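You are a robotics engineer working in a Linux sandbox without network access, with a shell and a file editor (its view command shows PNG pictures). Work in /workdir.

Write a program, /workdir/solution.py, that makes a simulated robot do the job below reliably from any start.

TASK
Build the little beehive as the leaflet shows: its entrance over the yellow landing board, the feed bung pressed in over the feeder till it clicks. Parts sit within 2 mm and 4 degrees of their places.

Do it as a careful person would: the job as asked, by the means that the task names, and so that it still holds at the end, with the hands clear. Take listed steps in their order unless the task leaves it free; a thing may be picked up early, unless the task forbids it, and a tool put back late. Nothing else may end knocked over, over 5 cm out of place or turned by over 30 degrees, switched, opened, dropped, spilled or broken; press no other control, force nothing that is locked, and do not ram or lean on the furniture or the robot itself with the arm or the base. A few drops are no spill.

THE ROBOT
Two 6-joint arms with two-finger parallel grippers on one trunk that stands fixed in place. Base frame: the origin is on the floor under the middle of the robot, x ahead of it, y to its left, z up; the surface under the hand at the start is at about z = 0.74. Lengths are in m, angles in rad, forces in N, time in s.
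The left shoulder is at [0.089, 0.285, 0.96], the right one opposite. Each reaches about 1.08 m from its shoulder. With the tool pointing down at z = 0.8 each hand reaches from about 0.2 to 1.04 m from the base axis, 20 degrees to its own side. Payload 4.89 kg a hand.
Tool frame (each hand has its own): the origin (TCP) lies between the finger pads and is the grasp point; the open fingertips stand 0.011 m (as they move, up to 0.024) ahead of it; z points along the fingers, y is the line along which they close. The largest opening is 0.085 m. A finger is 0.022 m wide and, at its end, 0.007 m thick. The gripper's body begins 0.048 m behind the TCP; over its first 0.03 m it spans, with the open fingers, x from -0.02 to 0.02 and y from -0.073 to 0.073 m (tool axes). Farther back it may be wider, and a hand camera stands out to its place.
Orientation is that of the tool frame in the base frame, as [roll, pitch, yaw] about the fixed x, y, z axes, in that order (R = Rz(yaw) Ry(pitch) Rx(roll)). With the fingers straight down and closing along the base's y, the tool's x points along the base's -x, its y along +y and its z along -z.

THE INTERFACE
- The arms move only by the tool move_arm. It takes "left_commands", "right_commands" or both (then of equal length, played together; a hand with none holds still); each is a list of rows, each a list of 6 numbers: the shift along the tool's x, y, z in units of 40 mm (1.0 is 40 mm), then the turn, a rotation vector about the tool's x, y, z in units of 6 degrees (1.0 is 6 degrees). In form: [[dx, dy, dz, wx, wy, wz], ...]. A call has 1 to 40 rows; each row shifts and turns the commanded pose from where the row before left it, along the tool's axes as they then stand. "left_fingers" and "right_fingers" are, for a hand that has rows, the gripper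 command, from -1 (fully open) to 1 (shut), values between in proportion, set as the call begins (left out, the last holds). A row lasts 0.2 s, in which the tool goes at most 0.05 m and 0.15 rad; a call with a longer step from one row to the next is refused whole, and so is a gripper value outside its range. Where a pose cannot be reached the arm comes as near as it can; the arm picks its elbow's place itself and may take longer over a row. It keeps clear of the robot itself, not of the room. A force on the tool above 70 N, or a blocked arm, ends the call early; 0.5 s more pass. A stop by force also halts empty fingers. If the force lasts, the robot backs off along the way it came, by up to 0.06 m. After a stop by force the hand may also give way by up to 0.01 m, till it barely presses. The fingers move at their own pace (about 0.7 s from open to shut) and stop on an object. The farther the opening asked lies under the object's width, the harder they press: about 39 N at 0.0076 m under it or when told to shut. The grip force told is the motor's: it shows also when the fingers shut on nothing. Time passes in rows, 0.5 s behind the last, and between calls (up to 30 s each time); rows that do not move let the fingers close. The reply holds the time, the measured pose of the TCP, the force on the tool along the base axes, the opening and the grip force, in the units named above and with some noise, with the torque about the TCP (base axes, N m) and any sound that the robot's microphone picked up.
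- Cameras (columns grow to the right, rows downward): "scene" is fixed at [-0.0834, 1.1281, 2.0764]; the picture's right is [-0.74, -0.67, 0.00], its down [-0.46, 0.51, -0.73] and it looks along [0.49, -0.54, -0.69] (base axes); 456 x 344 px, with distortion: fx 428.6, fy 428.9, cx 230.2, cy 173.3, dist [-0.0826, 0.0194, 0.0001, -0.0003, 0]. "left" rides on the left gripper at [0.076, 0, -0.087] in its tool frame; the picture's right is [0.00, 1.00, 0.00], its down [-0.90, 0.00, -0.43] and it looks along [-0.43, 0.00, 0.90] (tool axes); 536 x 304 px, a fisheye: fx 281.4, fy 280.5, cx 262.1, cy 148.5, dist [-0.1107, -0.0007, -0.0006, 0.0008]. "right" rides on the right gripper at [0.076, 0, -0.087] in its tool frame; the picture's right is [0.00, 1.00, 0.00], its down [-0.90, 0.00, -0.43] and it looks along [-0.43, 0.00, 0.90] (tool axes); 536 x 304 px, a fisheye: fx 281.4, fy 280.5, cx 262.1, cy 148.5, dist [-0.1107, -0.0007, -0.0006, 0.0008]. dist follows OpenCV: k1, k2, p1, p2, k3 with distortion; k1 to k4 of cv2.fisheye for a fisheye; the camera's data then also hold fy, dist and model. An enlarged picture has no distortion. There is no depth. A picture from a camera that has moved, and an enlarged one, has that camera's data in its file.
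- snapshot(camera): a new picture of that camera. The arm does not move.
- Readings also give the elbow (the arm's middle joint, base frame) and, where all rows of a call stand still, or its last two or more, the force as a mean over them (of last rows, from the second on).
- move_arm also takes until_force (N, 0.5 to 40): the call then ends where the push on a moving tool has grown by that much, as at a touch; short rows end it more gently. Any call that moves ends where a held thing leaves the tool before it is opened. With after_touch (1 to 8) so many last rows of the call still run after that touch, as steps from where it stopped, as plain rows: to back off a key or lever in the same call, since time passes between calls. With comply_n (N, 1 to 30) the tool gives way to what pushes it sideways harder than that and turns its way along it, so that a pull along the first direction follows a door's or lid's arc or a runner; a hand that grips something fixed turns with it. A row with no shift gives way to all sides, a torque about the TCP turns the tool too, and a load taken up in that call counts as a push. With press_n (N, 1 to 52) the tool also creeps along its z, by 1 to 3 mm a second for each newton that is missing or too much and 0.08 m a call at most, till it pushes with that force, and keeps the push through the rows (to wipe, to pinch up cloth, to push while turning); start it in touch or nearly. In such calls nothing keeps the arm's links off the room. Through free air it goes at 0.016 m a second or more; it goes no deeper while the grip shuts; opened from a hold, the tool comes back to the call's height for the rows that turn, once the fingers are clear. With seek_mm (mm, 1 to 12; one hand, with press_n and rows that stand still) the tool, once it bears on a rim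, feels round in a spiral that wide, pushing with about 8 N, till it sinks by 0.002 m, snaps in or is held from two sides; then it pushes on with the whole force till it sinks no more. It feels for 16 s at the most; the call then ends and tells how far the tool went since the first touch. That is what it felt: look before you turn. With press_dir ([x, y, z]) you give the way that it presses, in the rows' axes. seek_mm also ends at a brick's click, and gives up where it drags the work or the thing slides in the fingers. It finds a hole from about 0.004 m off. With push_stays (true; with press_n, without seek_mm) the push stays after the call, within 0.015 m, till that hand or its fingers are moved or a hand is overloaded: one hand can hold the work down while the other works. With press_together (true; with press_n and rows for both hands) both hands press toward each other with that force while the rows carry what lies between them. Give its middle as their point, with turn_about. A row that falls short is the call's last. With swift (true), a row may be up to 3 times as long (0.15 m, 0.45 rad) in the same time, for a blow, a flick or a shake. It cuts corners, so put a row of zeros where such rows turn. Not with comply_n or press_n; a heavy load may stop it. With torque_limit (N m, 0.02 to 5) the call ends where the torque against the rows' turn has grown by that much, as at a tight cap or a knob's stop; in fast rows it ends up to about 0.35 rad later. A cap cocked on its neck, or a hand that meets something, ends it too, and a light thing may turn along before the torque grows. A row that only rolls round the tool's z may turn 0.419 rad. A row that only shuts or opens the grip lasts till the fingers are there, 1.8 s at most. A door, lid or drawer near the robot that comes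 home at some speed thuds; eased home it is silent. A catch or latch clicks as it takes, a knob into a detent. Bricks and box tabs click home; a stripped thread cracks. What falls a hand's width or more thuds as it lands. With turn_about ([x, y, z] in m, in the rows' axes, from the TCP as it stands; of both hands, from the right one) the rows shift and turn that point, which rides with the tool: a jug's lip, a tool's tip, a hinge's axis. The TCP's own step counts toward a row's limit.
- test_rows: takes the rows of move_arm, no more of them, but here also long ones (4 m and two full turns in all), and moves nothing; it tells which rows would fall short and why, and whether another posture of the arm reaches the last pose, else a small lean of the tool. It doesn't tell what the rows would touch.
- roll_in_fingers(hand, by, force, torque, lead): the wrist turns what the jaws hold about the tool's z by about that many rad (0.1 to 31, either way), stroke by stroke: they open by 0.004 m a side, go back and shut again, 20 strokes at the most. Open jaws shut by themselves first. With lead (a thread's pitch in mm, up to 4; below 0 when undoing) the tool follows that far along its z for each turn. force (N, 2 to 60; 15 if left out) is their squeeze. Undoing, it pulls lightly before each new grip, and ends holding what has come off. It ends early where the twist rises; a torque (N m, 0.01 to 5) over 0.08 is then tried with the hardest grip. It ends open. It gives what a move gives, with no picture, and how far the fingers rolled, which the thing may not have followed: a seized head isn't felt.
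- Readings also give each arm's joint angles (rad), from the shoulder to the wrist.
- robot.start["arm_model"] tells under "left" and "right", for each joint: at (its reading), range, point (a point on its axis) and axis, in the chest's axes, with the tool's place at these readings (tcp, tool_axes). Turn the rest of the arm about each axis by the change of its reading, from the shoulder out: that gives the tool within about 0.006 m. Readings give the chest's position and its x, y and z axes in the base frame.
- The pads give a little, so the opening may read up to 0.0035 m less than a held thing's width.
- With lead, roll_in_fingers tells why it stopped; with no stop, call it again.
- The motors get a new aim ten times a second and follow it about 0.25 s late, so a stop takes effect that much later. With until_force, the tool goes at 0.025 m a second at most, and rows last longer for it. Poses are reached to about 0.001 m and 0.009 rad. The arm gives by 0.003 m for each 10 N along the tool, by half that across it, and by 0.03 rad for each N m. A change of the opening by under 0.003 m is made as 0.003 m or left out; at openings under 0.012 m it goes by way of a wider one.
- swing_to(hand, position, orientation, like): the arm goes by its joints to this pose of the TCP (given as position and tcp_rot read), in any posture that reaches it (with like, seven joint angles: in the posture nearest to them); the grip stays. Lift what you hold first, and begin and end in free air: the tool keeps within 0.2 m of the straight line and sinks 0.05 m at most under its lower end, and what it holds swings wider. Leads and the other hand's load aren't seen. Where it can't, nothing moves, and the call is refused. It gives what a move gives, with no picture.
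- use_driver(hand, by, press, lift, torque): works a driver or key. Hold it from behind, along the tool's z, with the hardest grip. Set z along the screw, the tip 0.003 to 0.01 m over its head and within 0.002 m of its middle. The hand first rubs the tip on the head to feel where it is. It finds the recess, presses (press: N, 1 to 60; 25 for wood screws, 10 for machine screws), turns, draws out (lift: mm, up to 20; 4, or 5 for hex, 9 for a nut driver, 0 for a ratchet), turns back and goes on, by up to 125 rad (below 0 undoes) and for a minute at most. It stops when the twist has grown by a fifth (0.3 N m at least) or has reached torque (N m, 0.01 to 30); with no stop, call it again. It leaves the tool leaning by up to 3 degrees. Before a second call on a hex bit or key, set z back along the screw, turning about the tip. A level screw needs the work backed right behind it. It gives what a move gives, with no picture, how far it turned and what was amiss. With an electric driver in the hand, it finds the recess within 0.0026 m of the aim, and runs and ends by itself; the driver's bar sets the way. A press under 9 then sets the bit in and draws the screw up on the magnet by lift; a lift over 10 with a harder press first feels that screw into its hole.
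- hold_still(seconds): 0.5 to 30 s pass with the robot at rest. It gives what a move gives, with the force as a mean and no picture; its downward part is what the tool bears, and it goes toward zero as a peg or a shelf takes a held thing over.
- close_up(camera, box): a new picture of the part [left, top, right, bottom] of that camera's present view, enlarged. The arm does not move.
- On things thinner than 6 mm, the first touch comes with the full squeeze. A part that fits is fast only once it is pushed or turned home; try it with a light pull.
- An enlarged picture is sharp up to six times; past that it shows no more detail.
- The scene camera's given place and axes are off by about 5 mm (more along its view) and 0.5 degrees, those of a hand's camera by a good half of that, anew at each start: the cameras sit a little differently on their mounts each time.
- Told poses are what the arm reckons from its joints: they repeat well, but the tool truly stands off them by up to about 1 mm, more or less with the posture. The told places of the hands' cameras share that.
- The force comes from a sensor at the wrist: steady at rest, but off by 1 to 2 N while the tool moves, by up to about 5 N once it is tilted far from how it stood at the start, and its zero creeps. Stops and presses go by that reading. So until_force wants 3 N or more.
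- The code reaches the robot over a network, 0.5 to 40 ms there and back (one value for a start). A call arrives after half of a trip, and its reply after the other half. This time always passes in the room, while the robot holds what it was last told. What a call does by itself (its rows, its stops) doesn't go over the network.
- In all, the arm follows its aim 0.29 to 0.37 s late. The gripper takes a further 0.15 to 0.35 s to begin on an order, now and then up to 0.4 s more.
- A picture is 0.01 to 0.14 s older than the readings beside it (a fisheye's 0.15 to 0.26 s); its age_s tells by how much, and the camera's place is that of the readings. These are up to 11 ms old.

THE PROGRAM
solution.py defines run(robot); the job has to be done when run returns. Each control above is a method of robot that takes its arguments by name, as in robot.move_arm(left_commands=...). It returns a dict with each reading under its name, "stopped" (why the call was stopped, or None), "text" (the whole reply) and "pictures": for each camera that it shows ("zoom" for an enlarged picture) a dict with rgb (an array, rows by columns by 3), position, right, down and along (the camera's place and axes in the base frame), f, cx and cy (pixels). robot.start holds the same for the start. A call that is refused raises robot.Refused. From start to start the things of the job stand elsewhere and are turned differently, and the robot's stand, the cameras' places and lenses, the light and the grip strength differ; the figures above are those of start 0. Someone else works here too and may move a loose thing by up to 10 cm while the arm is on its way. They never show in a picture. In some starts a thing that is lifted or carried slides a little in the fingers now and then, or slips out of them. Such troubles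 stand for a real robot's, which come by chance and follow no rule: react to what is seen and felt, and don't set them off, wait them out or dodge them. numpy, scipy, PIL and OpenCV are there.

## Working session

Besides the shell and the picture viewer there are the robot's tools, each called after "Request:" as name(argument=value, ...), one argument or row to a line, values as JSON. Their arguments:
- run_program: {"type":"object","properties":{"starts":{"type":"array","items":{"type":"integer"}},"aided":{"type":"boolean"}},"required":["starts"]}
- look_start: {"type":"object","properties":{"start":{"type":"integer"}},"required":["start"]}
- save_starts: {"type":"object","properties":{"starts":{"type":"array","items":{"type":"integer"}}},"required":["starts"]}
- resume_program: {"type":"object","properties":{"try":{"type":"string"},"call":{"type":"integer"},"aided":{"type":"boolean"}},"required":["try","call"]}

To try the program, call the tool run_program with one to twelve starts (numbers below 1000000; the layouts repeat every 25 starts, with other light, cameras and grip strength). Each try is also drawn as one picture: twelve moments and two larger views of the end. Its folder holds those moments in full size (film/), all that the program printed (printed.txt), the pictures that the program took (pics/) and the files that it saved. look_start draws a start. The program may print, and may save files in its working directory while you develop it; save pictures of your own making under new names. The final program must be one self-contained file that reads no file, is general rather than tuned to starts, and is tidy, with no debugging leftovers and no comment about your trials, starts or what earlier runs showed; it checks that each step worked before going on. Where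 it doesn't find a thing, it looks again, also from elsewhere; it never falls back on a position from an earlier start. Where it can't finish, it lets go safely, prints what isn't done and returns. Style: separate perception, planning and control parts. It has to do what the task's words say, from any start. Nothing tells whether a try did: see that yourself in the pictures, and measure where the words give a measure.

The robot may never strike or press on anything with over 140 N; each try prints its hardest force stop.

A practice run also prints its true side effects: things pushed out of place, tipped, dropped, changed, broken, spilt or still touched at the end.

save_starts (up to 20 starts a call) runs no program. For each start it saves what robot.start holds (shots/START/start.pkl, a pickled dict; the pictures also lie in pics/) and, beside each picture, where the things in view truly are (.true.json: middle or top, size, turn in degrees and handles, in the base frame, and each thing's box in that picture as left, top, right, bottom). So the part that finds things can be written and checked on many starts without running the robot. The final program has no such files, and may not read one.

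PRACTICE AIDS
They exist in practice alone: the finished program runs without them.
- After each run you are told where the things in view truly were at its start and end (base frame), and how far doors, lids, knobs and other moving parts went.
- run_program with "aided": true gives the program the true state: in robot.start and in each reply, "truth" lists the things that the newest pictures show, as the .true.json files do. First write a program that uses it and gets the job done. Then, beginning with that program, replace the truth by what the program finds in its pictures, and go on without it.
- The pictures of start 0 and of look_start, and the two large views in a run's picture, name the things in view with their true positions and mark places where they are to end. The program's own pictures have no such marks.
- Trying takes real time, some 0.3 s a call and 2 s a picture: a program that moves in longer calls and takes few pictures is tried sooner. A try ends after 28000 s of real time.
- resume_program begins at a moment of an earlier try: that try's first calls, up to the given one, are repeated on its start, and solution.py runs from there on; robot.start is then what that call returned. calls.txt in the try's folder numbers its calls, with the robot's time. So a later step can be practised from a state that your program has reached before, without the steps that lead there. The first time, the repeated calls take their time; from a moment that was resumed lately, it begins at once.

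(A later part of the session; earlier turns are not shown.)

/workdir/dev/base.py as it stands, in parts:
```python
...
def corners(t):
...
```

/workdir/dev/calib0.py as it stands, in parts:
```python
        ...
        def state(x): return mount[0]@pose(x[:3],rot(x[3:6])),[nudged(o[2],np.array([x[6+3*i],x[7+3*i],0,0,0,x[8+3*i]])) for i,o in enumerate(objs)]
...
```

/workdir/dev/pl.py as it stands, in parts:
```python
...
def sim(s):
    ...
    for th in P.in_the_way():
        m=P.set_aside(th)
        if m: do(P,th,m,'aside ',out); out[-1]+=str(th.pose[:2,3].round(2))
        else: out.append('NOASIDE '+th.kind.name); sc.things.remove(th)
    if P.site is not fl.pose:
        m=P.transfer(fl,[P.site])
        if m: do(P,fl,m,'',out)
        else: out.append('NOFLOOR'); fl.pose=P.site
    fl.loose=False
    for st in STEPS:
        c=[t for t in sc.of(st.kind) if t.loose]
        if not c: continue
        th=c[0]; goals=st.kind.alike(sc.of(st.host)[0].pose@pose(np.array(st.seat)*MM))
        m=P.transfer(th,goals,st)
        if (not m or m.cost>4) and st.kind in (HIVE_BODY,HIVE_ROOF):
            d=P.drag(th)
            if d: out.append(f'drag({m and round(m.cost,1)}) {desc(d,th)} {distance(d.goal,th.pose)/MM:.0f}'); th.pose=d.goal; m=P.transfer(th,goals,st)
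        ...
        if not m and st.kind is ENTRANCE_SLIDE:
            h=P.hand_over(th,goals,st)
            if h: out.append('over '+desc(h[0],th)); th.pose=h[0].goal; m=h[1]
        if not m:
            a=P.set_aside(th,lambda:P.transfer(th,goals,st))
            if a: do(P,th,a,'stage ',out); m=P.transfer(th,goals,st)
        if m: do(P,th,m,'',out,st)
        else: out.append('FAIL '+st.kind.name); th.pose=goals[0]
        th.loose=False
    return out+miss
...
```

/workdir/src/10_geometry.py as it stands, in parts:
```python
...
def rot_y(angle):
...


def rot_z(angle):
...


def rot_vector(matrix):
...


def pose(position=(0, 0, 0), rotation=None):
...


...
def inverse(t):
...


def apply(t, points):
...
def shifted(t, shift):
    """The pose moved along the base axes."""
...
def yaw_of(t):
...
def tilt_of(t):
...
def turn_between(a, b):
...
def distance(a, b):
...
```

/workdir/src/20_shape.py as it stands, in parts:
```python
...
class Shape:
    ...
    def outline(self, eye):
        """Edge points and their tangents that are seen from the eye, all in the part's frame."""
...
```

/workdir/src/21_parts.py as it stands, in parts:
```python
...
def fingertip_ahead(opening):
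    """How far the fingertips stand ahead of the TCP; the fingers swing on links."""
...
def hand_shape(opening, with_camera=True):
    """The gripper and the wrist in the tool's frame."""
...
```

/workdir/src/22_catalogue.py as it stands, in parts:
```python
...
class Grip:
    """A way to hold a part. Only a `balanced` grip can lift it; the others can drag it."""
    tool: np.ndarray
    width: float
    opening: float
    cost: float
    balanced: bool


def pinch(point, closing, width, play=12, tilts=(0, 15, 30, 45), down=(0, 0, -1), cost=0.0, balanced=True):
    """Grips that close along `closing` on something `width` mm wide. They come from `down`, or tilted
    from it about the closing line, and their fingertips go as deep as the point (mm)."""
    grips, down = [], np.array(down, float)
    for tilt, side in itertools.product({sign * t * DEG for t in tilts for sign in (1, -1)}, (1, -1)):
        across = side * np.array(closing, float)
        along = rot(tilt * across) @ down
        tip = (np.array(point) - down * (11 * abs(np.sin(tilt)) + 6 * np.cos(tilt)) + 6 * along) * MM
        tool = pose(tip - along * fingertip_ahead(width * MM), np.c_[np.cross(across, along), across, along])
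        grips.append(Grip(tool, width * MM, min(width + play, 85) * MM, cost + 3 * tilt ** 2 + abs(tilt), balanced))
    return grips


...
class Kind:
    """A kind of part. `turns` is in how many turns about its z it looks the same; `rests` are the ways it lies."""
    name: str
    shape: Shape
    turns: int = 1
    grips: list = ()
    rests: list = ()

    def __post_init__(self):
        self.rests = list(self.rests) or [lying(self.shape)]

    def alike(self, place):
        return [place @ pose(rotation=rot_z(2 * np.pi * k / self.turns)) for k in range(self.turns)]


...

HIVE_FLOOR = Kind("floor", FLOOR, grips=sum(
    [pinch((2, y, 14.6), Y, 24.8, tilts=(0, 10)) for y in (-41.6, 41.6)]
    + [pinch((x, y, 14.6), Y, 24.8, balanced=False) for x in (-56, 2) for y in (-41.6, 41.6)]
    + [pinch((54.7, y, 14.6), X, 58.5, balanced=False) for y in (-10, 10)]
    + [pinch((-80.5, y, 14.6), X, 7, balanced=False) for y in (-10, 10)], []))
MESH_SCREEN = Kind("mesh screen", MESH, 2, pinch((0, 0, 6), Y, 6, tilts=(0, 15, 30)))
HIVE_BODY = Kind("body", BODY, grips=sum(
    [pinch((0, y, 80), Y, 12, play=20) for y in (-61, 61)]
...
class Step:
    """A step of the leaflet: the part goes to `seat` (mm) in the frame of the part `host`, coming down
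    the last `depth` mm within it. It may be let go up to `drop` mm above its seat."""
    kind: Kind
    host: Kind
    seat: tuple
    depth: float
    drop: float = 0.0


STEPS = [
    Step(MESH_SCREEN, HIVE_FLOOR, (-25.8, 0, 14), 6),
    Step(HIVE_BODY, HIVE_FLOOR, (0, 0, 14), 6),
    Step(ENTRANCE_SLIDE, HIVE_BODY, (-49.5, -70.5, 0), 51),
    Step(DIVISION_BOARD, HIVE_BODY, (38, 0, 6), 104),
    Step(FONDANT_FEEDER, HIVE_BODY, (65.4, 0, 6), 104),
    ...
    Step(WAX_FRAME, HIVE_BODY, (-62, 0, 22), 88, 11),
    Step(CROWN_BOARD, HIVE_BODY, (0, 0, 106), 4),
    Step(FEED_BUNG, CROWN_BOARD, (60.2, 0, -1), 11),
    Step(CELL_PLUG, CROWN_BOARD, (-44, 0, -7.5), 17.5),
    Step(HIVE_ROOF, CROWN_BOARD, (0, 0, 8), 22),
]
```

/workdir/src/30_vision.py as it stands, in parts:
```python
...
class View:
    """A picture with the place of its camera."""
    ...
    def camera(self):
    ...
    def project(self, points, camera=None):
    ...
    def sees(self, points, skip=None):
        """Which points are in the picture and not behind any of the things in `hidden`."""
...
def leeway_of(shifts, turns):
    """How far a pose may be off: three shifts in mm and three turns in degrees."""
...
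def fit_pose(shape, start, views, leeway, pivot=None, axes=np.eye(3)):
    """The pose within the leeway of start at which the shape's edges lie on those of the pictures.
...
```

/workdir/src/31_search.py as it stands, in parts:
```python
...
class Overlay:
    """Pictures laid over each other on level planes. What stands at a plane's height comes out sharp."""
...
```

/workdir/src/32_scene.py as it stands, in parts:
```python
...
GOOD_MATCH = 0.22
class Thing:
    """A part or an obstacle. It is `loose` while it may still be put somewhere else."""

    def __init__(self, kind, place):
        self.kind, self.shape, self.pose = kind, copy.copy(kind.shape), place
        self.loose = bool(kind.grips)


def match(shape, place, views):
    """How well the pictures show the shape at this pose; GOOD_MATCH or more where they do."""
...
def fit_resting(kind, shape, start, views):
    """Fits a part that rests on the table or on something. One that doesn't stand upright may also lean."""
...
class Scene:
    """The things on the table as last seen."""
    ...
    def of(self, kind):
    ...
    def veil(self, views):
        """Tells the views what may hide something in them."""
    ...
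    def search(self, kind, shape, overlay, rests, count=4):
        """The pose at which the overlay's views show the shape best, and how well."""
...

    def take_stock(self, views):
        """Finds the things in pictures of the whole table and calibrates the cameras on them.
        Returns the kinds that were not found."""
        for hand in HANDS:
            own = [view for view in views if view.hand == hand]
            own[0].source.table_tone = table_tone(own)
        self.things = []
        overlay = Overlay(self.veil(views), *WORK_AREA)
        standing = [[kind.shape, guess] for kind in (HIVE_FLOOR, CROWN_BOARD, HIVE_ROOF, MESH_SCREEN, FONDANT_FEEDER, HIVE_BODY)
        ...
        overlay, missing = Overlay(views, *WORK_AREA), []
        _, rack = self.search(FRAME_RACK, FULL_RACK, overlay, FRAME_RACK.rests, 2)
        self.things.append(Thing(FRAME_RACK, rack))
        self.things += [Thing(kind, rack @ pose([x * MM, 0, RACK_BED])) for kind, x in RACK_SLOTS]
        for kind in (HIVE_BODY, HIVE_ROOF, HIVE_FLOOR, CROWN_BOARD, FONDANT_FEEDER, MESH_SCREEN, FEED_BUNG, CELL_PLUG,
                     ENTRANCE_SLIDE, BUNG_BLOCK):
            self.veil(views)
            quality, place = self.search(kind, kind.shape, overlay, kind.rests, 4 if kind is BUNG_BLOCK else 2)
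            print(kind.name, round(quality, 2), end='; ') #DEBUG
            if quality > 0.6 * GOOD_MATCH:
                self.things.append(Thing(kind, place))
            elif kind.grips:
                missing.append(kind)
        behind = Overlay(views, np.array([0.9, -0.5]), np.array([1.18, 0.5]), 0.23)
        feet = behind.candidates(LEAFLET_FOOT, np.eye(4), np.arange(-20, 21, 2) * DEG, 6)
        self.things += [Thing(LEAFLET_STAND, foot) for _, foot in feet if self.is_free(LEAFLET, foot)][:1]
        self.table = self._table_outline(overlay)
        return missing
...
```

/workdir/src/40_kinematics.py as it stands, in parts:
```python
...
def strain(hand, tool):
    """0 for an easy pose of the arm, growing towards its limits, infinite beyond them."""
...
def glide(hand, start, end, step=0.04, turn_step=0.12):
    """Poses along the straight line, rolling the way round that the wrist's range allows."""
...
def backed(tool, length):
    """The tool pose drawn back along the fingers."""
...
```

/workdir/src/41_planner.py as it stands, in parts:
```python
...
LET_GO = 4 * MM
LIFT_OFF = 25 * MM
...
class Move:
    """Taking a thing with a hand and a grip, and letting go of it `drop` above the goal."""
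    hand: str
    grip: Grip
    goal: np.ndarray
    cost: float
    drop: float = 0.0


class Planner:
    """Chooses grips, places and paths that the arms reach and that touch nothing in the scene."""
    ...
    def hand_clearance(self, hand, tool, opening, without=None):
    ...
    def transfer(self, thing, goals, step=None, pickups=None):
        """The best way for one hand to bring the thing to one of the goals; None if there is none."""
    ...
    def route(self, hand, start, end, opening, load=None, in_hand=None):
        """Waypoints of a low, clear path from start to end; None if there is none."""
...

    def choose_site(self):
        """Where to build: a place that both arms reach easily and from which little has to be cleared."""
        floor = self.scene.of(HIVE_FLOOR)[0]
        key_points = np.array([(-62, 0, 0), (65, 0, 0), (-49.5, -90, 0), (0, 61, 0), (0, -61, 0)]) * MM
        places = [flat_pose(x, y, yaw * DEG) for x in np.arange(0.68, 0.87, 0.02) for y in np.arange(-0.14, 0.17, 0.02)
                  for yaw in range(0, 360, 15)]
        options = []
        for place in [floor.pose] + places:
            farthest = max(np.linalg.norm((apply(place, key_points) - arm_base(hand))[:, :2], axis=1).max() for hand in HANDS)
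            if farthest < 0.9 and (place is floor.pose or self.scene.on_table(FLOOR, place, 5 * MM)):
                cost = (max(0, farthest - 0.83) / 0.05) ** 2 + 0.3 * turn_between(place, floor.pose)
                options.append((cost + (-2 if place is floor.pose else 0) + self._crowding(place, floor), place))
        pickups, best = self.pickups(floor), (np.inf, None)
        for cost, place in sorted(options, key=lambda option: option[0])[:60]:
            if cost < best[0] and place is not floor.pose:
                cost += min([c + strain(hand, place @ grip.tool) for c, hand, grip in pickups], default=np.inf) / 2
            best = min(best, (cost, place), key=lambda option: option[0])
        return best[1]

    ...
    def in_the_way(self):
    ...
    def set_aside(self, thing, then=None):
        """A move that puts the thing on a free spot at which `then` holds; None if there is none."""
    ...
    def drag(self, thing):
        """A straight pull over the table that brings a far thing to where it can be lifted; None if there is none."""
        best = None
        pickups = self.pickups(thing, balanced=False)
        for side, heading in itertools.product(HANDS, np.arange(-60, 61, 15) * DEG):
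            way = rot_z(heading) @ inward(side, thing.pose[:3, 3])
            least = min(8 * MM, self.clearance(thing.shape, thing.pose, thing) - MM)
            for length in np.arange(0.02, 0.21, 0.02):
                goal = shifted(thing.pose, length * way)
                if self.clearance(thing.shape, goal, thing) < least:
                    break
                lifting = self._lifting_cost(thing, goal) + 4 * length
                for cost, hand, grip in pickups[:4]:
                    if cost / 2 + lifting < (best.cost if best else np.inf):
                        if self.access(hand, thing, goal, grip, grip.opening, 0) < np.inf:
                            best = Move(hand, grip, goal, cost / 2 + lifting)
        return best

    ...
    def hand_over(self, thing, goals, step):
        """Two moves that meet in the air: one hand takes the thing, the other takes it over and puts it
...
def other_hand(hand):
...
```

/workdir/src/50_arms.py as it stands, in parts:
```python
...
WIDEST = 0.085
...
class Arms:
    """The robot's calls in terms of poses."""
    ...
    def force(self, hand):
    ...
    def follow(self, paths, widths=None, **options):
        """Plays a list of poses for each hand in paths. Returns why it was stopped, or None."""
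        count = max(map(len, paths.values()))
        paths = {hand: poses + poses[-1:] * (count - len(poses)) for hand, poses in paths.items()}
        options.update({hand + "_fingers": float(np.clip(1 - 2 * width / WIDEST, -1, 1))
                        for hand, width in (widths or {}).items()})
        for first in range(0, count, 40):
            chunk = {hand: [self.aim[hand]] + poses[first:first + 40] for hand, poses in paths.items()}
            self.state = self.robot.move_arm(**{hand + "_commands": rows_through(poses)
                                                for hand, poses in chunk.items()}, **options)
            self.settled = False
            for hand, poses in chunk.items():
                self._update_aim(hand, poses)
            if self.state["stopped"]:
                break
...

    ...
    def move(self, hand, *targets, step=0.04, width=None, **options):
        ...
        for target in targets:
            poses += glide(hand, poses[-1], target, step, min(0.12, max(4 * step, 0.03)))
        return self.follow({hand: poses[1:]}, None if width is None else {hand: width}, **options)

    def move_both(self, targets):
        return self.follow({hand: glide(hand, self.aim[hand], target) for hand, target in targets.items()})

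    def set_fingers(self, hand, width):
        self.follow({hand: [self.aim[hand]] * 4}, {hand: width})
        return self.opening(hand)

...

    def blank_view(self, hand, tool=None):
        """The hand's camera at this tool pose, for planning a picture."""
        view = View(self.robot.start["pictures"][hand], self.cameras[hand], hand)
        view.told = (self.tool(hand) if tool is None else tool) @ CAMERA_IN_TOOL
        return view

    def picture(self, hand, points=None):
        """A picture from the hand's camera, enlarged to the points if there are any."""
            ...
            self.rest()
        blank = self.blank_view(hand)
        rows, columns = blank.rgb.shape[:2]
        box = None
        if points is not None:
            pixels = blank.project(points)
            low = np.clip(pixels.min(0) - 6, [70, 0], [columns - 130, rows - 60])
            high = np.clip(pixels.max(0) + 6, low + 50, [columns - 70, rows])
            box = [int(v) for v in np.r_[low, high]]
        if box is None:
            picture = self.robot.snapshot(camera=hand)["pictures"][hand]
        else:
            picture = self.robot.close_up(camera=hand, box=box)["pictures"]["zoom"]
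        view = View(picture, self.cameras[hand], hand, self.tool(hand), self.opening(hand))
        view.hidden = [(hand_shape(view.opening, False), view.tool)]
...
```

```bash
cd /workdir; python3 - <<'E'
s=open('src/50_arms.py').read()
s=s.replace('''            poses += glide(hand, poses[-1], target, step, min(0.12, max(4 * step, 0.03)))
        return self.follow({hand: poses[1:]},''','''            if len(poses) == 1 or distance(poses[-1], target) + turn_between(poses[-1], target) > 1e-6:
                poses += poses[1:][-1:] + glide(hand, poses[-1], target, step, min(0.12, max(4 * step, 0.03)))
        return self.follow({hand: poses[1:]},''')
s=s.replace("[self.aim[hand]] * 4","[self.aim[hand]] * 2")
a=s.index('        rows, columns = blank.rgb'); b=s.index('        view = View(picture, self.cameras[hand], hand, self.tool')
s=s[:a]+'''        rows, columns = blank.rgb.shape[:2]
        low, high = np.zeros(2), np.array([columns, rows])
        if points is not None:
            pixels = blank.project(points)
            low = np.clip(pixels.min(0) - 6, 0, high - 60)
            high = np.clip(pixels.max(0) + 6, low + 60, high)
        if high[0] - low[0] > rows:
            picture = self.robot.snapshot(camera=hand)["pictures"][hand]
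        else:
            picture = self.robot.close_up(camera=hand, box=[int(v) for v in np.r_[low, high]])["pictures"]["zoom"]
'''+s[b:]
s=s.replace('''    def blank_view(self, hand, tool=None):
        """The hand's camera at this tool pose, for planning a picture."""
        view = View(self.robot.start["pictures"][hand], self.cameras[hand], hand)
        view.told = (self.tool(hand) if tool is None else tool) @ CAMERA_IN_TOOL
        return view

''','')
s=s.replace('''        blank = self.blank_view(hand)
''','''        blank = View(self.robot.start["pictures"][hand], self.cameras[hand])
        blank.told = self.tool(hand) @ CAMERA_IN_TOOL
''')
s=s.replace('''        self.settled = False
''','''        self.settled = False
            dbg_call(self, chunk, options) #DEBUG
''')
open('src/50_arms.py','w').write(s)

s=open('src/22_catalogue.py').read()
s=s.replace('''    """A way to hold a part. Only a `balanced` grip can lift it; the others can drag it."""''','''    """A way to hold a part. Only a `balanced` grip can lift it; the others can drag it.
    A `shallow` grip is taken with the fingertips right down on the part."""''')
s=s.replace("    balanced: bool\n","    balanced: bool\n    shallow: bool\n")
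s=s.replace("cost=0.0, balanced=True):","cost=0.0, balanced=True,\n          shallow=False):")
s=s.replace("        grips.append(Grip(tool, width * MM, min(width + play, 85) * MM, cost + 3 * tilt ** 2 + abs(tilt), balanced))","        effort = cost + 3 * tilt ** 2 + abs(tilt) * (6 if shallow else 1)\n        grips.append(Grip(tool, width * MM, min(width + play, 85) * MM, effort, balanced, shallow))")
a=s.index('HIVE_FLOOR = '); b=s.index('MESH_SCREEN = ')
s=s[:a]+'''HIVE_FLOOR = Kind("floor", FLOOR, grips=sum(
    [pinch((2, y, 14.6), Y, 24.8, tilts=(0, 10), shallow=True) for y in (-41.6, 41.6)]
    + [pinch((x, y, 14.6), Y, 24.8, balanced=False, shallow=True) for x in (-56, 2) for y in (-41.6, 41.6)]
    + [pinch((x, y, 14.6), X, width, balanced=False, shallow=True) for x, width in ((54.7, 58.5), (-80.5, 7))
       for y in (-10, 10)], []))
'''+s[b:]
s=s.replace('''It may be let go up to `drop` mm above its seat."""''','''It may be let go up to `drop` mm above its seat.
    A part that `covers` its host hides it from the hand's camera."""''')
s=s.replace("    drop: float = 0.0\n","    drop: float = 0.0\n    covers: bool = False\n")
s=s.replace("(0, 0, 106), 4)","(0, 0, 106), 4, covers=True)").replace("(0, 0, 8), 22)","(0, 0, 8), 22, covers=True)")
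s=s.replace('''    covers: bool = False
''','''    covers: bool = False

    def goals(self, host):
        return self.kind.alike(host @ pose(np.array(self.seat) * MM))
''')
open('src/22_catalogue.py','w').write(s)

s=open('src/32_scene.py').read()
s=s.replace('''    def take_stock(''','''    def update(self, thing, views, reach=0.0):
        """Fits a resting thing anew, and looks for it up to `reach` from there. Tells whether it was found."""
        self.veil(views)
        place = fit_resting(thing.kind, thing.shape, thing.pose, views)
        quality = match(thing.shape, place, views)
        if reach and quality < 2 * GOOD_MATCH:
            middle = apply(thing.pose, thing.shape.centre)[:2]
            other, elsewhere = self.search(thing.kind, thing.shape, Overlay(views, middle - reach, middle + reach), thing.kind.rests)
            if other > 1.15 * quality:
                quality, place = other, min(thing.kind.alike(elsewhere), key=lambda p: turn_between(p, thing.pose))
        dbg_fit('update', thing, place, views, quality) #DEBUG
        if quality > GOOD_MATCH:
            self.shift(thing, place)
        return quality > GOOD_MATCH

    def shift(self, thing, place):
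        """Takes the thing's new pose over, also for what is built together with it."""
        change = place @ inverse(thing.pose)
        for other in self.things:
            if other is thing or (other.built and thing.built):
                other.pose = change @ other.pose

    def take_stock(''')
s=s.replace('''It is `loose` while it may still be put somewhere else."""''','''A part is `loose` until it is `built` into the hive."""''')
s=s.replace('''        self.loose = bool(kind.grips)
''','''        self.built = False

    @property
    def loose(self):
        return bool(self.kind.grips) and not self.built
''')
s=s.replace("            print(kind.name, round(quality, 2), end='; ') #DEBUG\n","")
open('src/32_scene.py','w').write(s)
s=open('src/41_planner.py').read()
s=s.replace("4 * length","8 * length")
s=s.replace('''    def choose_site(self):''','''    def viewpoint(self, hand, thing, tool, opening):
        """A pose behind the tool pose from which the hand's camera has the thing in view."""
        far = backed(tool, 0.08 + 0.4 * thing.shape.radius)
        fine = strain(hand, far) < np.inf and self.hand_clearance(hand, far, opening) > 10 * MM
        return far if fine else backed(tool, 0.08)

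    def choose_site(self):''')
open('src/41_planner.py','w').write(s)
s=open('dev/pl.py').read()
s=s.replace("fl.loose=False","fl.built=True").replace("th.loose=False","th.built=True")
open('dev/pl.py','w').write(s)
E
cat > src/51_skills.py <<'E'
# ======================================================================================
# Control: looking, taking and putting
# ======================================================================================

PARKED = {hand: pose([0.58, SIDE[hand] * 0.5, 1.07], TOOL_DOWN) for hand in HANDS}
IN_HAND = leeway_of((4, 1.5, 3), (1.2, 4, 1.2))
SLIPPED_IN_HAND = leeway_of((14, 2, 10), (2, 18, 2))
HOVER = 10 * MM
SEATED = 2 * MM
SEARCH_OFFSETS = np.array([(0, 0), (0, 0), (1, 0), (-1, 0), (0, 1), (0, -1), (1.4, 1.4), (-1.4, -1.4), (1.4, -1.4), (-1.4, 1.4)]) * MM


class Mishap(Exception):
    """Something went wrong that a new look and a new try may mend."""


@dataclasses.dataclass
class Hold:
    """A thing in a hand: its pose in the tool's frame, the opening it gave, and where it came from."""
    thing: Thing
    grip: Grip
    in_hand: np.ndarray
    opening: float
    origin: np.ndarray


def looking_at(target, length, heading, tilt):
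    """The tool pose at which the hand's camera looks at the target from that far, tilted from straight down."""
    axes = rot_z(heading) @ rot_y(-tilt) @ TOOL_DOWN @ rot_z(90 * DEG)
    return pose(np.asarray(target) - length * axes[:, 2], axes) @ inverse(CAMERA_IN_TOOL)


class Skills:
    """Single actions, each of which checks its own outcome and raises Mishap where that is wrong."""

    def __init__(self, arms, scene, planner):
        self.arms, self.scene, self.planner = arms, scene, planner
        self.holds = {}

    # ---- moving about

    def move(self, hand, *targets, **options):
        """Moves on straight lines and keeps track of what the hand holds."""
        stopped = self.arms.move(hand, *targets, **options)
        hold = self.holds.get(hand)
        if hold:
            hold.thing.pose = self.arms.tool(hand) @ hold.in_hand
            if self.arms.opening(hand) < hold.opening - min(0.6 * hold.opening, 4 * MM):
                del self.holds[hand]
                raise Mishap(f"the {hold.thing.kind.name} slipped out of the fingers")
        return stopped

    def travel(self, hand, tool, width=None):
        """Goes to the tool pose on a clear path."""
        hold = self.holds.get(hand)
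        opening = max(self.arms.opening(hand), width or 0)
        way = self.planner.route(hand, self.arms.aim[hand], tool, opening, hold and hold.thing, hold and hold.in_hand)
        if way is None:
            raise Mishap(f"no clear path for the {hand} hand")
        stopped = self.move(hand, *way, step=0.025 if hold else 0.04, width=width)
        if stopped or distance(self.arms.tool(hand), tool) > 6 * MM:
            raise Mishap(f"the {hand} hand fell short ({stopped})")

    def park(self, hand):
        if distance(self.arms.aim[hand], PARKED[hand]) > 0.01:
            self.travel(hand, PARKED[hand])

    def steered(self, hand, tool):
        """The pose to command so that the tool, which stands a little off its command, gets to this one."""
        return tool @ inverse(self.arms.tool(hand)) @ self.arms.aim[hand]

    # ---- looking

    def look(self, hand, points=None):
        return self.scene.veil([self.arms.picture(hand, points)])

    def survey(self):
        """Pictures of the whole table, some with the hands turned, as calibrating needs."""
        stations = [{hand: pose([x, y, 1.08], rot_y(-tilt * DEG) @ TOOL_DOWN) for hand, y in zip(HANDS, ys)}
                    for x, tilt, *ys in ((0.65, 0, 0.45, -0.15), (0.65, 0, 0.15, -0.45), (0.85, 6, 0.16, -0.45), (0.85, 6, 0.45, -0.16))]
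        stations += [{hand: looking_at([0.76, SIDE[hand] * 0.25, 0.8], 0.3, heading * DEG, 15 * DEG) for hand in HANDS}
                     for heading in (85, -85)]
        views = []
        for station in stations:
            self.arms.move_both(station, WIDEST)
            views += [self.arms.picture(hand) for hand in HANDS]
        self.arms.move_both(PARKED)
        return views

    def sight_held(self, hand, views):
        """Measures how the held thing sits in the fingers."""
        hold, tool = self.holds[hand], self.arms.tool(hand)
        shape, pads = hold.thing.shape, apply(tool, [0, 0, fingertip_ahead(hold.grip.width) - 6 * MM])
        fits = [fit_pose(shape, tool @ hold.in_hand, views, leeway, pads, tool[:3, :3]) for leeway in (IN_HAND, SLIPPED_IN_HAND)]
        near, far = (match(shape, place, views) for place in fits)
        place = fit_pose(shape, fits[1], views, IN_HAND, pads, tool[:3, :3]) if far > 1.1 * near else fits[0]
        dbg_fit('held %.2f/%.2f' % (near, far), hold.thing, place, views, max(near, far), tool) #DEBUG
        if max(near, far) > 0.5 * GOOD_MATCH:
            hold.in_hand, hold.thing.pose = inverse(tool) @ place, place
        return max(near, far) > 0.5 * GOOD_MATCH

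    # ---- taking and letting go

    def take(self, thing, move):
        """Looks at the thing from close by and takes it."""
        hand, grip, expected = move.hand, move.grip, thing.pose
        self.park(other_hand(hand))
        self.travel(hand, self.planner.viewpoint(hand, thing, thing.pose @ grip.tool, grip.opening), grip.opening)
        if not self.scene.update(thing, self.look(hand), 0.12):
            raise Mishap(f"the {thing.kind.name} is not where it was")
        if distance(thing.pose, expected) > 6 * MM or turn_between(thing.pose, expected) > 8 * DEG:
            raise Mishap(f"the {thing.kind.name} has moved")
        self.grasp(hand, thing, grip)

    def grasp(self, hand, thing, grip):
        tool = thing.pose @ grip.tool
        self.move(hand, backed(tool, 0.045))
        if self.move(hand, backed(tool, -2 * MM * grip.shallow), step=0.004, until_force=4 if grip.shallow else 6):
            short = (inverse(self.arms.tool(hand)) @ tool)[2, 3]
            self.move(hand, backed(self.arms.tool(hand), 0.6 * MM if short < 2.5 * MM else 0.06))
            if short >= 2.5 * MM:
                raise Mishap(f"the fingers met something on their way to the {thing.kind.name}")
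        elif grip.shallow:
            self.move(hand, tool)
        opening = self.arms.set_fingers(hand, 0)
        if not max(grip.width - 4.5 * MM, 1.5 * MM) < opening < grip.width + 2.5 * MM:
            self.let_go(hand, grip.opening)
            raise Mishap(f"the fingers missed the {thing.kind.name}")
        in_hand = inverse(self.arms.tool(hand)) @ thing.pose
        self.holds[hand] = Hold(thing, grip, shifted(in_hand, [0, inverse(grip.tool)[1, 3] - in_hand[1, 3], 0]), opening, thing.pose)

    def let_go(self, hand, width):
        self.holds.pop(hand, None)
        self.arms.set_fingers(hand, max(width, 13 * MM))
        self.move(hand, backed(self.arms.aim[hand], 0.03), step=0.01)
        self.move(hand, backed(self.arms.aim[hand], 0.05))

    def lift(self, hand):
        if self.move(hand, shifted(self.arms.aim[hand], LIFT_OFF * UP), step=0.004, until_force=15):
            raise Mishap(f"the {self.holds[hand].thing.kind.name} is stuck")

    def drag(self, hand, goal):
        hold = self.holds[hand]
        self.move(hand, shifted(self.arms.aim[hand], (goal - hold.thing.pose)[:3, 3] + 0.7 * MM * UP), step=0.005, until_force=15)
        self.let_go(hand, hold.grip.opening)

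    # ---- putting

    def tool_for(self, hand, place):
        return place @ inverse(self.holds[hand].in_hand)

    def lower(self, hand, goal, force, beyond=3 * MM):
        """Lowers the held thing straight down until it bears. Returns how far over the goal it is then."""
        thing = self.holds[hand].thing
        way = thing.pose[2, 3] - goal[2, 3] + beyond
        self.move(hand, shifted(self.arms.aim[hand], -way * UP), step=0.003, until_force=force)
        return (apply(thing.pose, thing.shape.centre) - apply(goal, thing.shape.centre))[2]

    def set_down(self, hand, goal):
        """Stands the held thing on the table, or wherever the goal is, and lets go."""
        hold = self.holds[hand]
        self.travel(hand, self.tool_for(hand, shifted(goal, LIFT_OFF * UP)))
        self.sight_held(hand, self.look(hand))
        self.move(hand, self.steered(hand, self.tool_for(hand, shifted(goal, 0.8 * LIFT_OFF * UP))), step=0.01)
        self.lower(hand, goal, 3 + 10 * hold.thing.kind.mass, 8 * MM)
        self.let_go(hand, hold.grip.opening)
        hold.thing.pose = goal

    def line_up(self, hand, place, heights):
        """Brings the held thing over the place, through these heights, so that its foot is exactly over it."""
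        self.move(hand, self.steered(hand, self.tool_for(hand, shifted(place, heights[0] * UP))), step=0.01)
        for height in heights[1:]:
            off = (shifted(place, height * UP) - self.holds[hand].thing.pose)[:3, 3]
            self.move(hand, shifted(self.arms.aim[hand], off), step=0.004)

    def fit_in(self, move, step, host):
        """Brings the held thing over its seat in the host, measures both, and lowers it in."""
        hand, hold, depth = move.hand, self.holds[move.hand], step.depth * MM
        seat = inverse(host.pose) @ move.goal
        stand_off = host.pose[:3, :3] @ np.multiply(step.stand_off, MM)
        self.travel(hand, self.tool_for(hand, shifted(move.goal, (depth + HOVER + 8 * MM) * UP + stand_off)))
        for number, offset in enumerate(SEARCH_OFFSETS):
            if number < 2:
                self.move(hand, self.tool_for(hand, shifted(host.pose @ seat, (depth + HOVER) * UP + stand_off)), step=0.01)
                around = [apply(place, hold.thing.shape.corners * 1.2) for place in (hold.thing.pose, host.pose @ seat)]
                views = self.look(hand, np.vstack(around + [apply(host.pose, host.shape.corners * 0.5)]))
                if not self.sight_held(hand, views):
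                    raise Mishap(f"the {step.kind.name} doesn't sit in the fingers as it should")
                if not step.covers and not self.scene.update(host, self.scene.veil(views)):
                    raise Mishap(f"the {host.kind.name} is not where it was")
            goal = host.pose @ seat
            aimed = shifted(goal, host.pose[:3, :2] @ offset)
            self.line_up(hand, aimed, depth + np.array([7, 4.5, 2.5]) * MM)
            over = self.lower(hand, shifted(goal, move.drop * UP), 5 + 10 * step.kind.mass, 0 if move.drop else 3 * MM)
            dbg(f'  lowered: over {over / MM:.1f} of {step.depth}, off {((inverse(goal) @ hold.thing.pose)[:2, 3] / MM).round(1)} F {self.arms.force(hand)}') #DEBUG
            if over < max(SEATED, step.press * depth):
                return goal
            self.move(hand, shifted(self.arms.aim[hand], (depth - over - move.drop + 5 * MM) * UP), step=0.005)
        raise Mishap(f"the {step.kind.name} doesn't go in")

    def press_home(self, hand, thing):
        """Presses on the middle of the thing with shut fingers. Tells whether it clicked."""
        top = apply(thing.pose, [0, 0, thing.shape.corners[-1, 2]])
        turn = self.arms.aim[hand][:3, :3]
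        tool = pose(top - turn[:, 2] * fingertip_ahead(0), turn)
        self.move(hand, shifted(tool, 0.02 * UP), width=0)
        self.move(hand, shifted(tool, -0.022 * UP), step=0.002, until_force=36)
        dbg(f'  pressed to {(self.arms.tool(hand) - tool)[2, 3] / MM:.1f}', self.arms.state['text'][-300:]) #DEBUG
        self.move(hand, shifted(tool, 0.02 * UP), backed(shifted(tool, 0.02 * UP), 0.06))

    def pass_over(self, first, second):
        """Hands the held thing over to the other hand."""
        giver, taker, hold = first.hand, second.hand, self.holds[first.hand]
        thing = hold.thing
        self.travel(giver, self.tool_for(giver, first.goal))
        self.sight_held(giver, self.look(giver, apply(thing.pose, thing.shape.corners * 1.3)))
        self.travel(taker, backed(thing.pose @ second.grip.tool, 0.07), second.grip.opening)
        views = self.look(taker, apply(thing.pose, thing.shape.corners * 1.3))
        views[0].hidden.append((hand_shape(hold.opening), self.arms.tool(giver)))
        place = fit_pose(thing.shape, thing.pose, views, leeway_of((5, 5, 2), (3, 3, 3)), axes=self.arms.tool(taker)[:3, :3])
        dbg_fit('taker', thing, place, views, match(thing.shape, place, views)) #DEBUG
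        if match(thing.shape, place, views) > 0.5 * GOOD_MATCH:
            thing.pose = place
        self.grasp(taker, thing, second.grip)
        self.let_go(giver, first.grip.opening + 8 * MM)
        self.park(giver)


E
python3 - <<'E'
s=open('/workdir/src/50_arms.py').read()
s=s.replace('''    def move_both(self, targets):
        return self.follow({hand: glide(hand, self.aim[hand], target) for hand, target in targets.items()})''','''    def move_both(self, targets, width=None):
        return self.follow({hand: glide(hand, self.aim[hand], target) for hand, target in targets.items()},
                           width and dict.fromkeys(targets, width))''')
open('/workdir/src/50_arms.py','w').write(s)
s=open('/workdir/src/22_catalogue.py').read()
s=s.replace("    rests: list = ()\n","    rests: list = ()\n    mass: float = 0.0\n")
s=s.replace("    covers: bool = False\n","    covers: bool = False\n    stand_off: tuple = (0, 0, 0)\n    press: float = 0.0\n")
s=s.replace("(-49.5, -70.5, 0), 51)","(-49.5, -70.5, 0), 51, stand_off=(0, -6, 0))")
s=s.replace("(60.2, 0, -1), 11)","(60.2, 0, -1), 11, press=0.75)").replace("(-44, 0, -7.5), 17.5)","(-44, 0, -7.5), 17.5, press=0.4)")
s=s.replace('Kind("floor", FLOOR, grips','Kind("floor", FLOOR, mass=0.23, grips').replace('Kind("body", BODY, grips','Kind("body", BODY, mass=0.45, grips')
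open('/workdir/src/22_catalogue.py','w').write(s)
E
cat > src/60_job.py <<'E'
# ======================================================================================
# Control: the job
# ======================================================================================

TRIES = 8


class Builder:
    """Works through the leaflet. After a mishap it makes the hands free, looks again and plans anew."""

    def __init__(self, robot):
        self.arms, self.scene = Arms(robot), Scene()
        self.planner = Planner(self.scene)
        self.skills = Skills(self.arms, self.scene, self.planner)

    def build(self):
        missing = self.scene.take_stock(self.skills.survey())
        dbg_scene(self) #DEBUG
        self.persist(self.place_floor)
        for step in STEPS:
            self.persist(lambda: self.do_step(step))
        for hand in HANDS:
            self.skills.park(hand)

    def persist(self, action):
        """Calls the action until it tells that it is done."""
        for _ in range(TRIES):
            try:
                if action():
                    return
            except Mishap as mishap:
                print("Trying again:", mishap)
                if self.skills.holds:
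                    raise
        raise Mishap("too many tries")

    def shift(self, thing, move):
        dbg(f'shift {thing.kind.name} {move.hand} to {move.goal[:2, 3].round(3)} cost {move.cost:.1f}') #DEBUG
        self.skills.take(thing, move)
        self.skills.lift(move.hand)
        self.skills.set_down(move.hand, move.goal)

    def pull_nearer(self, thing):
        move = self.planner.drag(thing)
        if move:
            dbg(f'drag {thing.kind.name} {move.hand} to {move.goal[:2, 3].round(3)} cost {move.cost:.1f}') #DEBUG
            self.skills.take(thing, move)
            self.skills.drag(move.hand, move.goal)
        return bool(move)

    def place_floor(self):
        floor = self.scene.of(HIVE_FLOOR)[0]
        pickups = self.planner.pickups(floor)
        if (not pickups or pickups[0][0] > 3) and self.pull_nearer(floor):
            return False
        if self.planner.site is None:
            self.planner.site = self.planner.choose_site()
            dbg('site', self.planner.site[:2, 3].round(3), yaw_of(self.planner.site) / DEG) #DEBUG
        for thing in self.planner.in_the_way():
            move = self.planner.set_aside(thing)
            if move:
                self.shift(thing, move)
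                return False
        if distance(floor.pose, self.planner.site) > 5 * MM:
            self.shift(floor, self.planner.transfer(floor, [self.planner.site]))
        floor.built = True
        return True

    def do_step(self, step):
        host = self.scene.of(step.host)[0]
        thing = [thing for thing in self.scene.of(step.kind) if thing.loose][0]
        goals = step.goals(host.pose)
        move = self.planner.transfer(thing, goals, step)
        if (not move or move.cost > 4) and any(not grip.balanced for grip in step.kind.grips) and self.pull_nearer(thing):
            return False
        first = move
        if not move:
            first, move = self.planner.hand_over(thing, goals, step) or (None, None)
        if not move:
            self.shift(thing, self.planner.set_aside(thing, lambda: self.planner.transfer(thing, goals, step)))
            return False
        dbg(f'STEP {thing.kind.name} {move.hand} tilt {180 - tilt_of(move.goal @ move.grip.tool) / DEG:.0f} cost {move.cost:.1f} t={self.arms.state["clock"]}') #DEBUG
        hand, seat = move.hand, inverse(host.pose) @ move.goal
        if step.covers:
            self.skills.park(other_hand(hand))
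            self.skills.travel(hand, self.planner.viewpoint(hand, thing, move.goal @ move.grip.tool, WIDEST), WIDEST)
            self.scene.update(host, self.skills.look(hand))
        self.skills.take(thing, first)
        self.skills.lift(first.hand)
        if first is not move:
            self.skills.pass_over(first, move)
        move.goal = host.pose @ seat
        goal = self.skills.fit_in(move, step, host)
        self.skills.let_go(hand, move.grip.width + LET_GO)
        thing.pose, thing.built = goal, True
        if step.press:
            self.skills.press_home(hand, thing)
        dbg_verify(self, hand, thing, host) #DEBUG
        return True


def run(robot):
    dbg_start(robot) #DEBUG
    Builder(robot).build()
E
cat > dev/debug.py <<'E'

# ---- debugging (dev builds only)
import os, pickle, time
_D={'n':0,'t0':time.time(),'robot':None,'verbose':False}
def dbg(*a): print(*a,flush=True)
def dbg_start(robot): _D['robot']=robot
def _overlay(view,items):
    im=np.ascontiguousarray(np.clip(view.rgb*(110/view.rgb.mean()),0,255).astype(np.uint8))
    k=2 if im.shape[0]<400 else 1
    im=cv2.resize(im,None,fx=k,fy=k,interpolation=cv2.INTER_CUBIC)
    for shape,place in items:
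        p,_=shape.outline(apply(inverse(place),view.eye)); p=apply(place,p); p=p[view.sees(p,skip=shape)]
        for q in (view.project(p)+0.5)*k-0.5: cv2.circle(im,(int(q[0]*16),int(q[1]*16)),12,(0,255,0),-1,cv2.LINE_AA,4)
    return im
def dbg_fit(tag,thing,place,views,quality,tool=None):
    if _D['robot'] is None: return
    _D['n']+=1; R=np.eye(3) if tool is None else tool[:3,:3]; c=thing.shape.centre
    d=R.T@(apply(place,c)-apply(thing.pose,c))/MM; r=R.T@rot_vector(place[:3,:3]@thing.pose[:3,:3].T)/DEG
    print(f"  #{_D['n']} {tag} {thing.kind.name} q{quality:.2f} d{d.round(1)} r{r.round(1)}",flush=True)
    cv2.imwrite(f"f{_D['n']:03d}.jpg",_overlay(views[0],[(thing.shape,place)])[:,:,::-1])
    v=views[0]
    pickle.dump(dict(told=v.told,focal=v.focal,middle=v.middle,model=v.model,dist=v.dist,rgb=v.rgb,hand=v.hand,tool=v.tool,opening=v.opening,mount=v.source.mount,tone=v.source.table_tone,
        kind=thing.kind.name,before=thing.pose,after=place,hidden=[(s.boxes,s.low,s.high,p) for s,p in v.hidden if s is not thing.shape]),open(f"f{_D['n']:03d}.pkl",'wb'))
def dbg_call(arms,chunk,options):
    s=arms.state
    extra=[l for l in s['text'].split('\n') if l.split(':')[0] not in s]
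    with open('moves.txt','a') as f:
        for h in chunk: print(s['clock'],h,len(chunk[h])-1,options,s[h+'_position'],'F',s[h+'_force'],s[h+'_ft_torque'],'w',s[h+'_opening'],s[h+'_grasp_force'],s['stopped'],extra,file=f)
    if any('sound' in l or 'heard' in l or 'click' in l for l in s['text'].split('\n')): print('  SOUND',[l for l in s['text'].split('\n') if 'sound' in l or 'heard' in l or 'click' in l])
def dbg_scene(b):
    print('cams',*[np.r_[c.mount[:3,3]/MM,rot_vector(c.mount[:3,:3])/DEG].round(1) for c in b.arms.cameras.values()],len(b.scene.things),f"real {time.time()-_D['t0']:.0f}")
def dbg_verify(b,hand,thing,host):
    views=b.skills.look(hand); b.scene.update(host,views); b.scene.veil(views)
    place=fit_pose(thing.shape,thing.pose,views,leeway_of((3,3,5),(3,3,3)))
    dbg_fit('verify',thing,place,views,match(thing.shape,place,views),host.pose)
E
cat > build.sh <<'E'
#!/bin/bash
cd /workdir
if [ "$1" = final ]; then cat src/*.py | grep -v '#DEBUG' > solution.py; else cat src/*.py dev/debug.py > solution.py; fi
python3 -c "import ast;ast.parse(open('/workdir/solution.py').read())"
E
chmod +x build.sh; ./build.sh
sed -i "s#^_src=.*#_src=''.join(open(f).read() for f in sorted(glob.glob('/workdir/src/*.py'))+['/workdir/dev/debug.py'])#" dev/load.py; cd dev; python3 -c "import load"
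```

```text
(no output)
```

Request:
run_program(
  starts=[0],
  aided=true,
)

```text
start 0: the program crashed; ended at 198 s after 122 calls; force stops 0; side effects: hive screen is still touched; picture: runs/012_start0/film.png
truly, at the start (base frame, m): hive floor middle [0.947, 0.124, 0.75], turned -86.0 degrees; mesh screen middle [0.851, -0.079, 0.749], turned -163.0 degrees; hive body middle [0.916, 0.444, 0.795], turned 144.0 degrees; entrance slide middle [0.696, 0.568, 0.745], turned 27.0 degrees; division board middle [0.685, 0.244, 0.796], turned -94.0 degrees; wax frame middle [0.694, 0.381, 0.788], turned -94.0 degrees; wax frame middle [0.691, 0.335, 0.788], turned -94.0 degrees; wax frame middle [0.688, 0.29, 0.788], turned -94.0 degrees; fondant feeder middle [0.682, 0.034, 0.788], turned 93.0 degrees; crown board middle [0.693, -0.131, 0.755], turned -89.0 degrees; cell plug middle [0.611, -0.269, 0.757], turned -145.0 degrees; hive roof middle [0.883, -0.262, 0.764], turned -79.0 degrees; feed bung middle [0.722, -0.414, 0.753], turned -74.0 degrees; frame rack middle [0.691, 0.331, 0.751], turned -94.0 degrees; bung block middle [0.695, -0.325, 0.752], turned -90.0 degrees
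truly, at the end (base frame, m): hive floor middle [0.701, 0.08, 0.75], turned -90.0 degrees; mesh screen middle [0.722, 0.108, 0.771], turned -90.0 degrees; hive body middle [0.916, 0.444, 0.795], turned 144.0 degrees; entrance slide middle [0.696, 0.568, 0.745], turned 27.0 degrees; division board middle [0.685, 0.244, 0.796], turned -94.0 degrees; wax frame middle [0.694, 0.381, 0.788], turned -94.0 degrees; wax frame middle [0.691, 0.335, 0.788], turned -94.0 degrees; wax frame middle [0.688, 0.29, 0.788], turned -94.0 degrees; fondant feeder middle [0.846, 0.325, 0.788], turned -133.0 degrees; crown board middle [0.693, -0.131, 0.755], turned -89.0 degrees; cell plug middle [0.611, -0.269, 0.757], turned -145.0 degrees; hive roof middle [0.883, -0.262, 0.764], turned -79.0 degrees; feed bung middle [0.722, -0.414, 0.753], turned -74.0 degrees; frame rack middle [0.691, 0.331, 0.751], turned -94.0 degrees; bung block middle [0.695, -0.325, 0.752], turned -90.0 degrees
cams [ 0.6  1.2  6.2  0.2 -0.1  0. ] [ 0.8  1.5  5.   0.2 -0.1  0.2] 16 real 89
site [0.72 0.08] -90.00000000000001
shift feeder left to [0.845 0.325] cost 0.5
  #1 update feeder q0.33 d[-0.1 -0.5 -0.2] r[-0.  0. -0.]
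  #2 held 0.51/0.51 feeder q0.51 d[-0.8 -0.3  1.9] r[-0.2 -0.3 -0.1]
shift floor left to [0.72 0.08] cost 1.9
  #3 update floor q0.56 d[ 0.6 -0.3 -0.2] r[ 0.  -0.  -0.2]
  #4 held 0.48/0.48 floor q0.48 d[ 0.6 -0.5  0.2] r[-0.3  0.1 -0.3]
STEP mesh screen right tilt 0 cost 0.8 t=118.0
  #5 update mesh screen q0.57 d[0.8 0.9 0.1] r[ 0.  -0.  -0.1]
  #6 held 0.63/0.62 mesh screen q0.63 d[-0.8  1.  -2.3] r[-0.1  0.3  0.1]
  #7 update floor q0.54 d[-0.6  3.7  0.2] r[-0.   0.   0.2]
  lowered: over 2.6 of 6, off [-0.1  0.5] F [-0.2  0.3  0.8]
  #8 held 0.61/0.61 mesh screen q0.61 d[-0.3  0.3 -0.1] r[-0.  -0.3  0. ]
  #9 update floor q0.52 d[-0.2 -0.1  0.1] r[ 0.   0.  -0.1]
  lowered: over 2.6 of 6, off [-0.5 -0.4] F [-0.5  0.4  0.9]
  lowered: over 2.4 of 6, off [-0.4 -0.7] F [-0.4  0.1  1.7]
  lowered: over 2.3 of 6, off [0.8 0.3] F [ 0.1 -0.1  1.3]
  lowered: over 2.3 of 6, off [ 0.7 -1.1] F [-0.2  0.4  1.2]
  lowered: over 2.4 of 6, off [0.1 1.1] F [-0.5 -0.1  1.3]
  lowered: over 5.9 of 6, off [-1.2 -1.2] F [-0.5 -0.1 -0.3]
  lowered: over 5.5 of 6, off [1.1 1.2] F [-0.5  0.3 -0.4]
  lowered: over 2.3 of 6, off [-1.2  1.5] F [0.  1.  1.5]
  lowered: over 6.7 of 6, off [ 1.6 -1.2] F [-0.9 -0.3  0.6]
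Trying again: the mesh screen doesn't go in
Traceback (most recent call last):
  File "solution.py", line 1777, in run
    Builder(robot).build()
    ~~~~~~~~~~~~~~~~~~~~^^
  File "solution.py", line 1694, in build
    self.persist(lambda: self.do_step(step))
    ~~~~~~~~~~~~^^^^^^^^^^^^^^^^^^^^^^^^^^^^
  File "solution.py", line 1702, in persist
    if action():
       ~~~~~~^^
  File "solution.py", line 1694, in <lambda>
    self.persist(lambda: self.do_step(step))
                         ~~~~~~~~~~~~^^^^^^
  File "solution.py", line 1766, in do_step
    goal = self.skills.fit_in(move, step, host)
  File "solution.py", line 1644, in fit_in
    raise Mishap(f"the {step.kind.name} doesn't go in")
<run_path>.Mishap: the mesh screen doesn't go in
```

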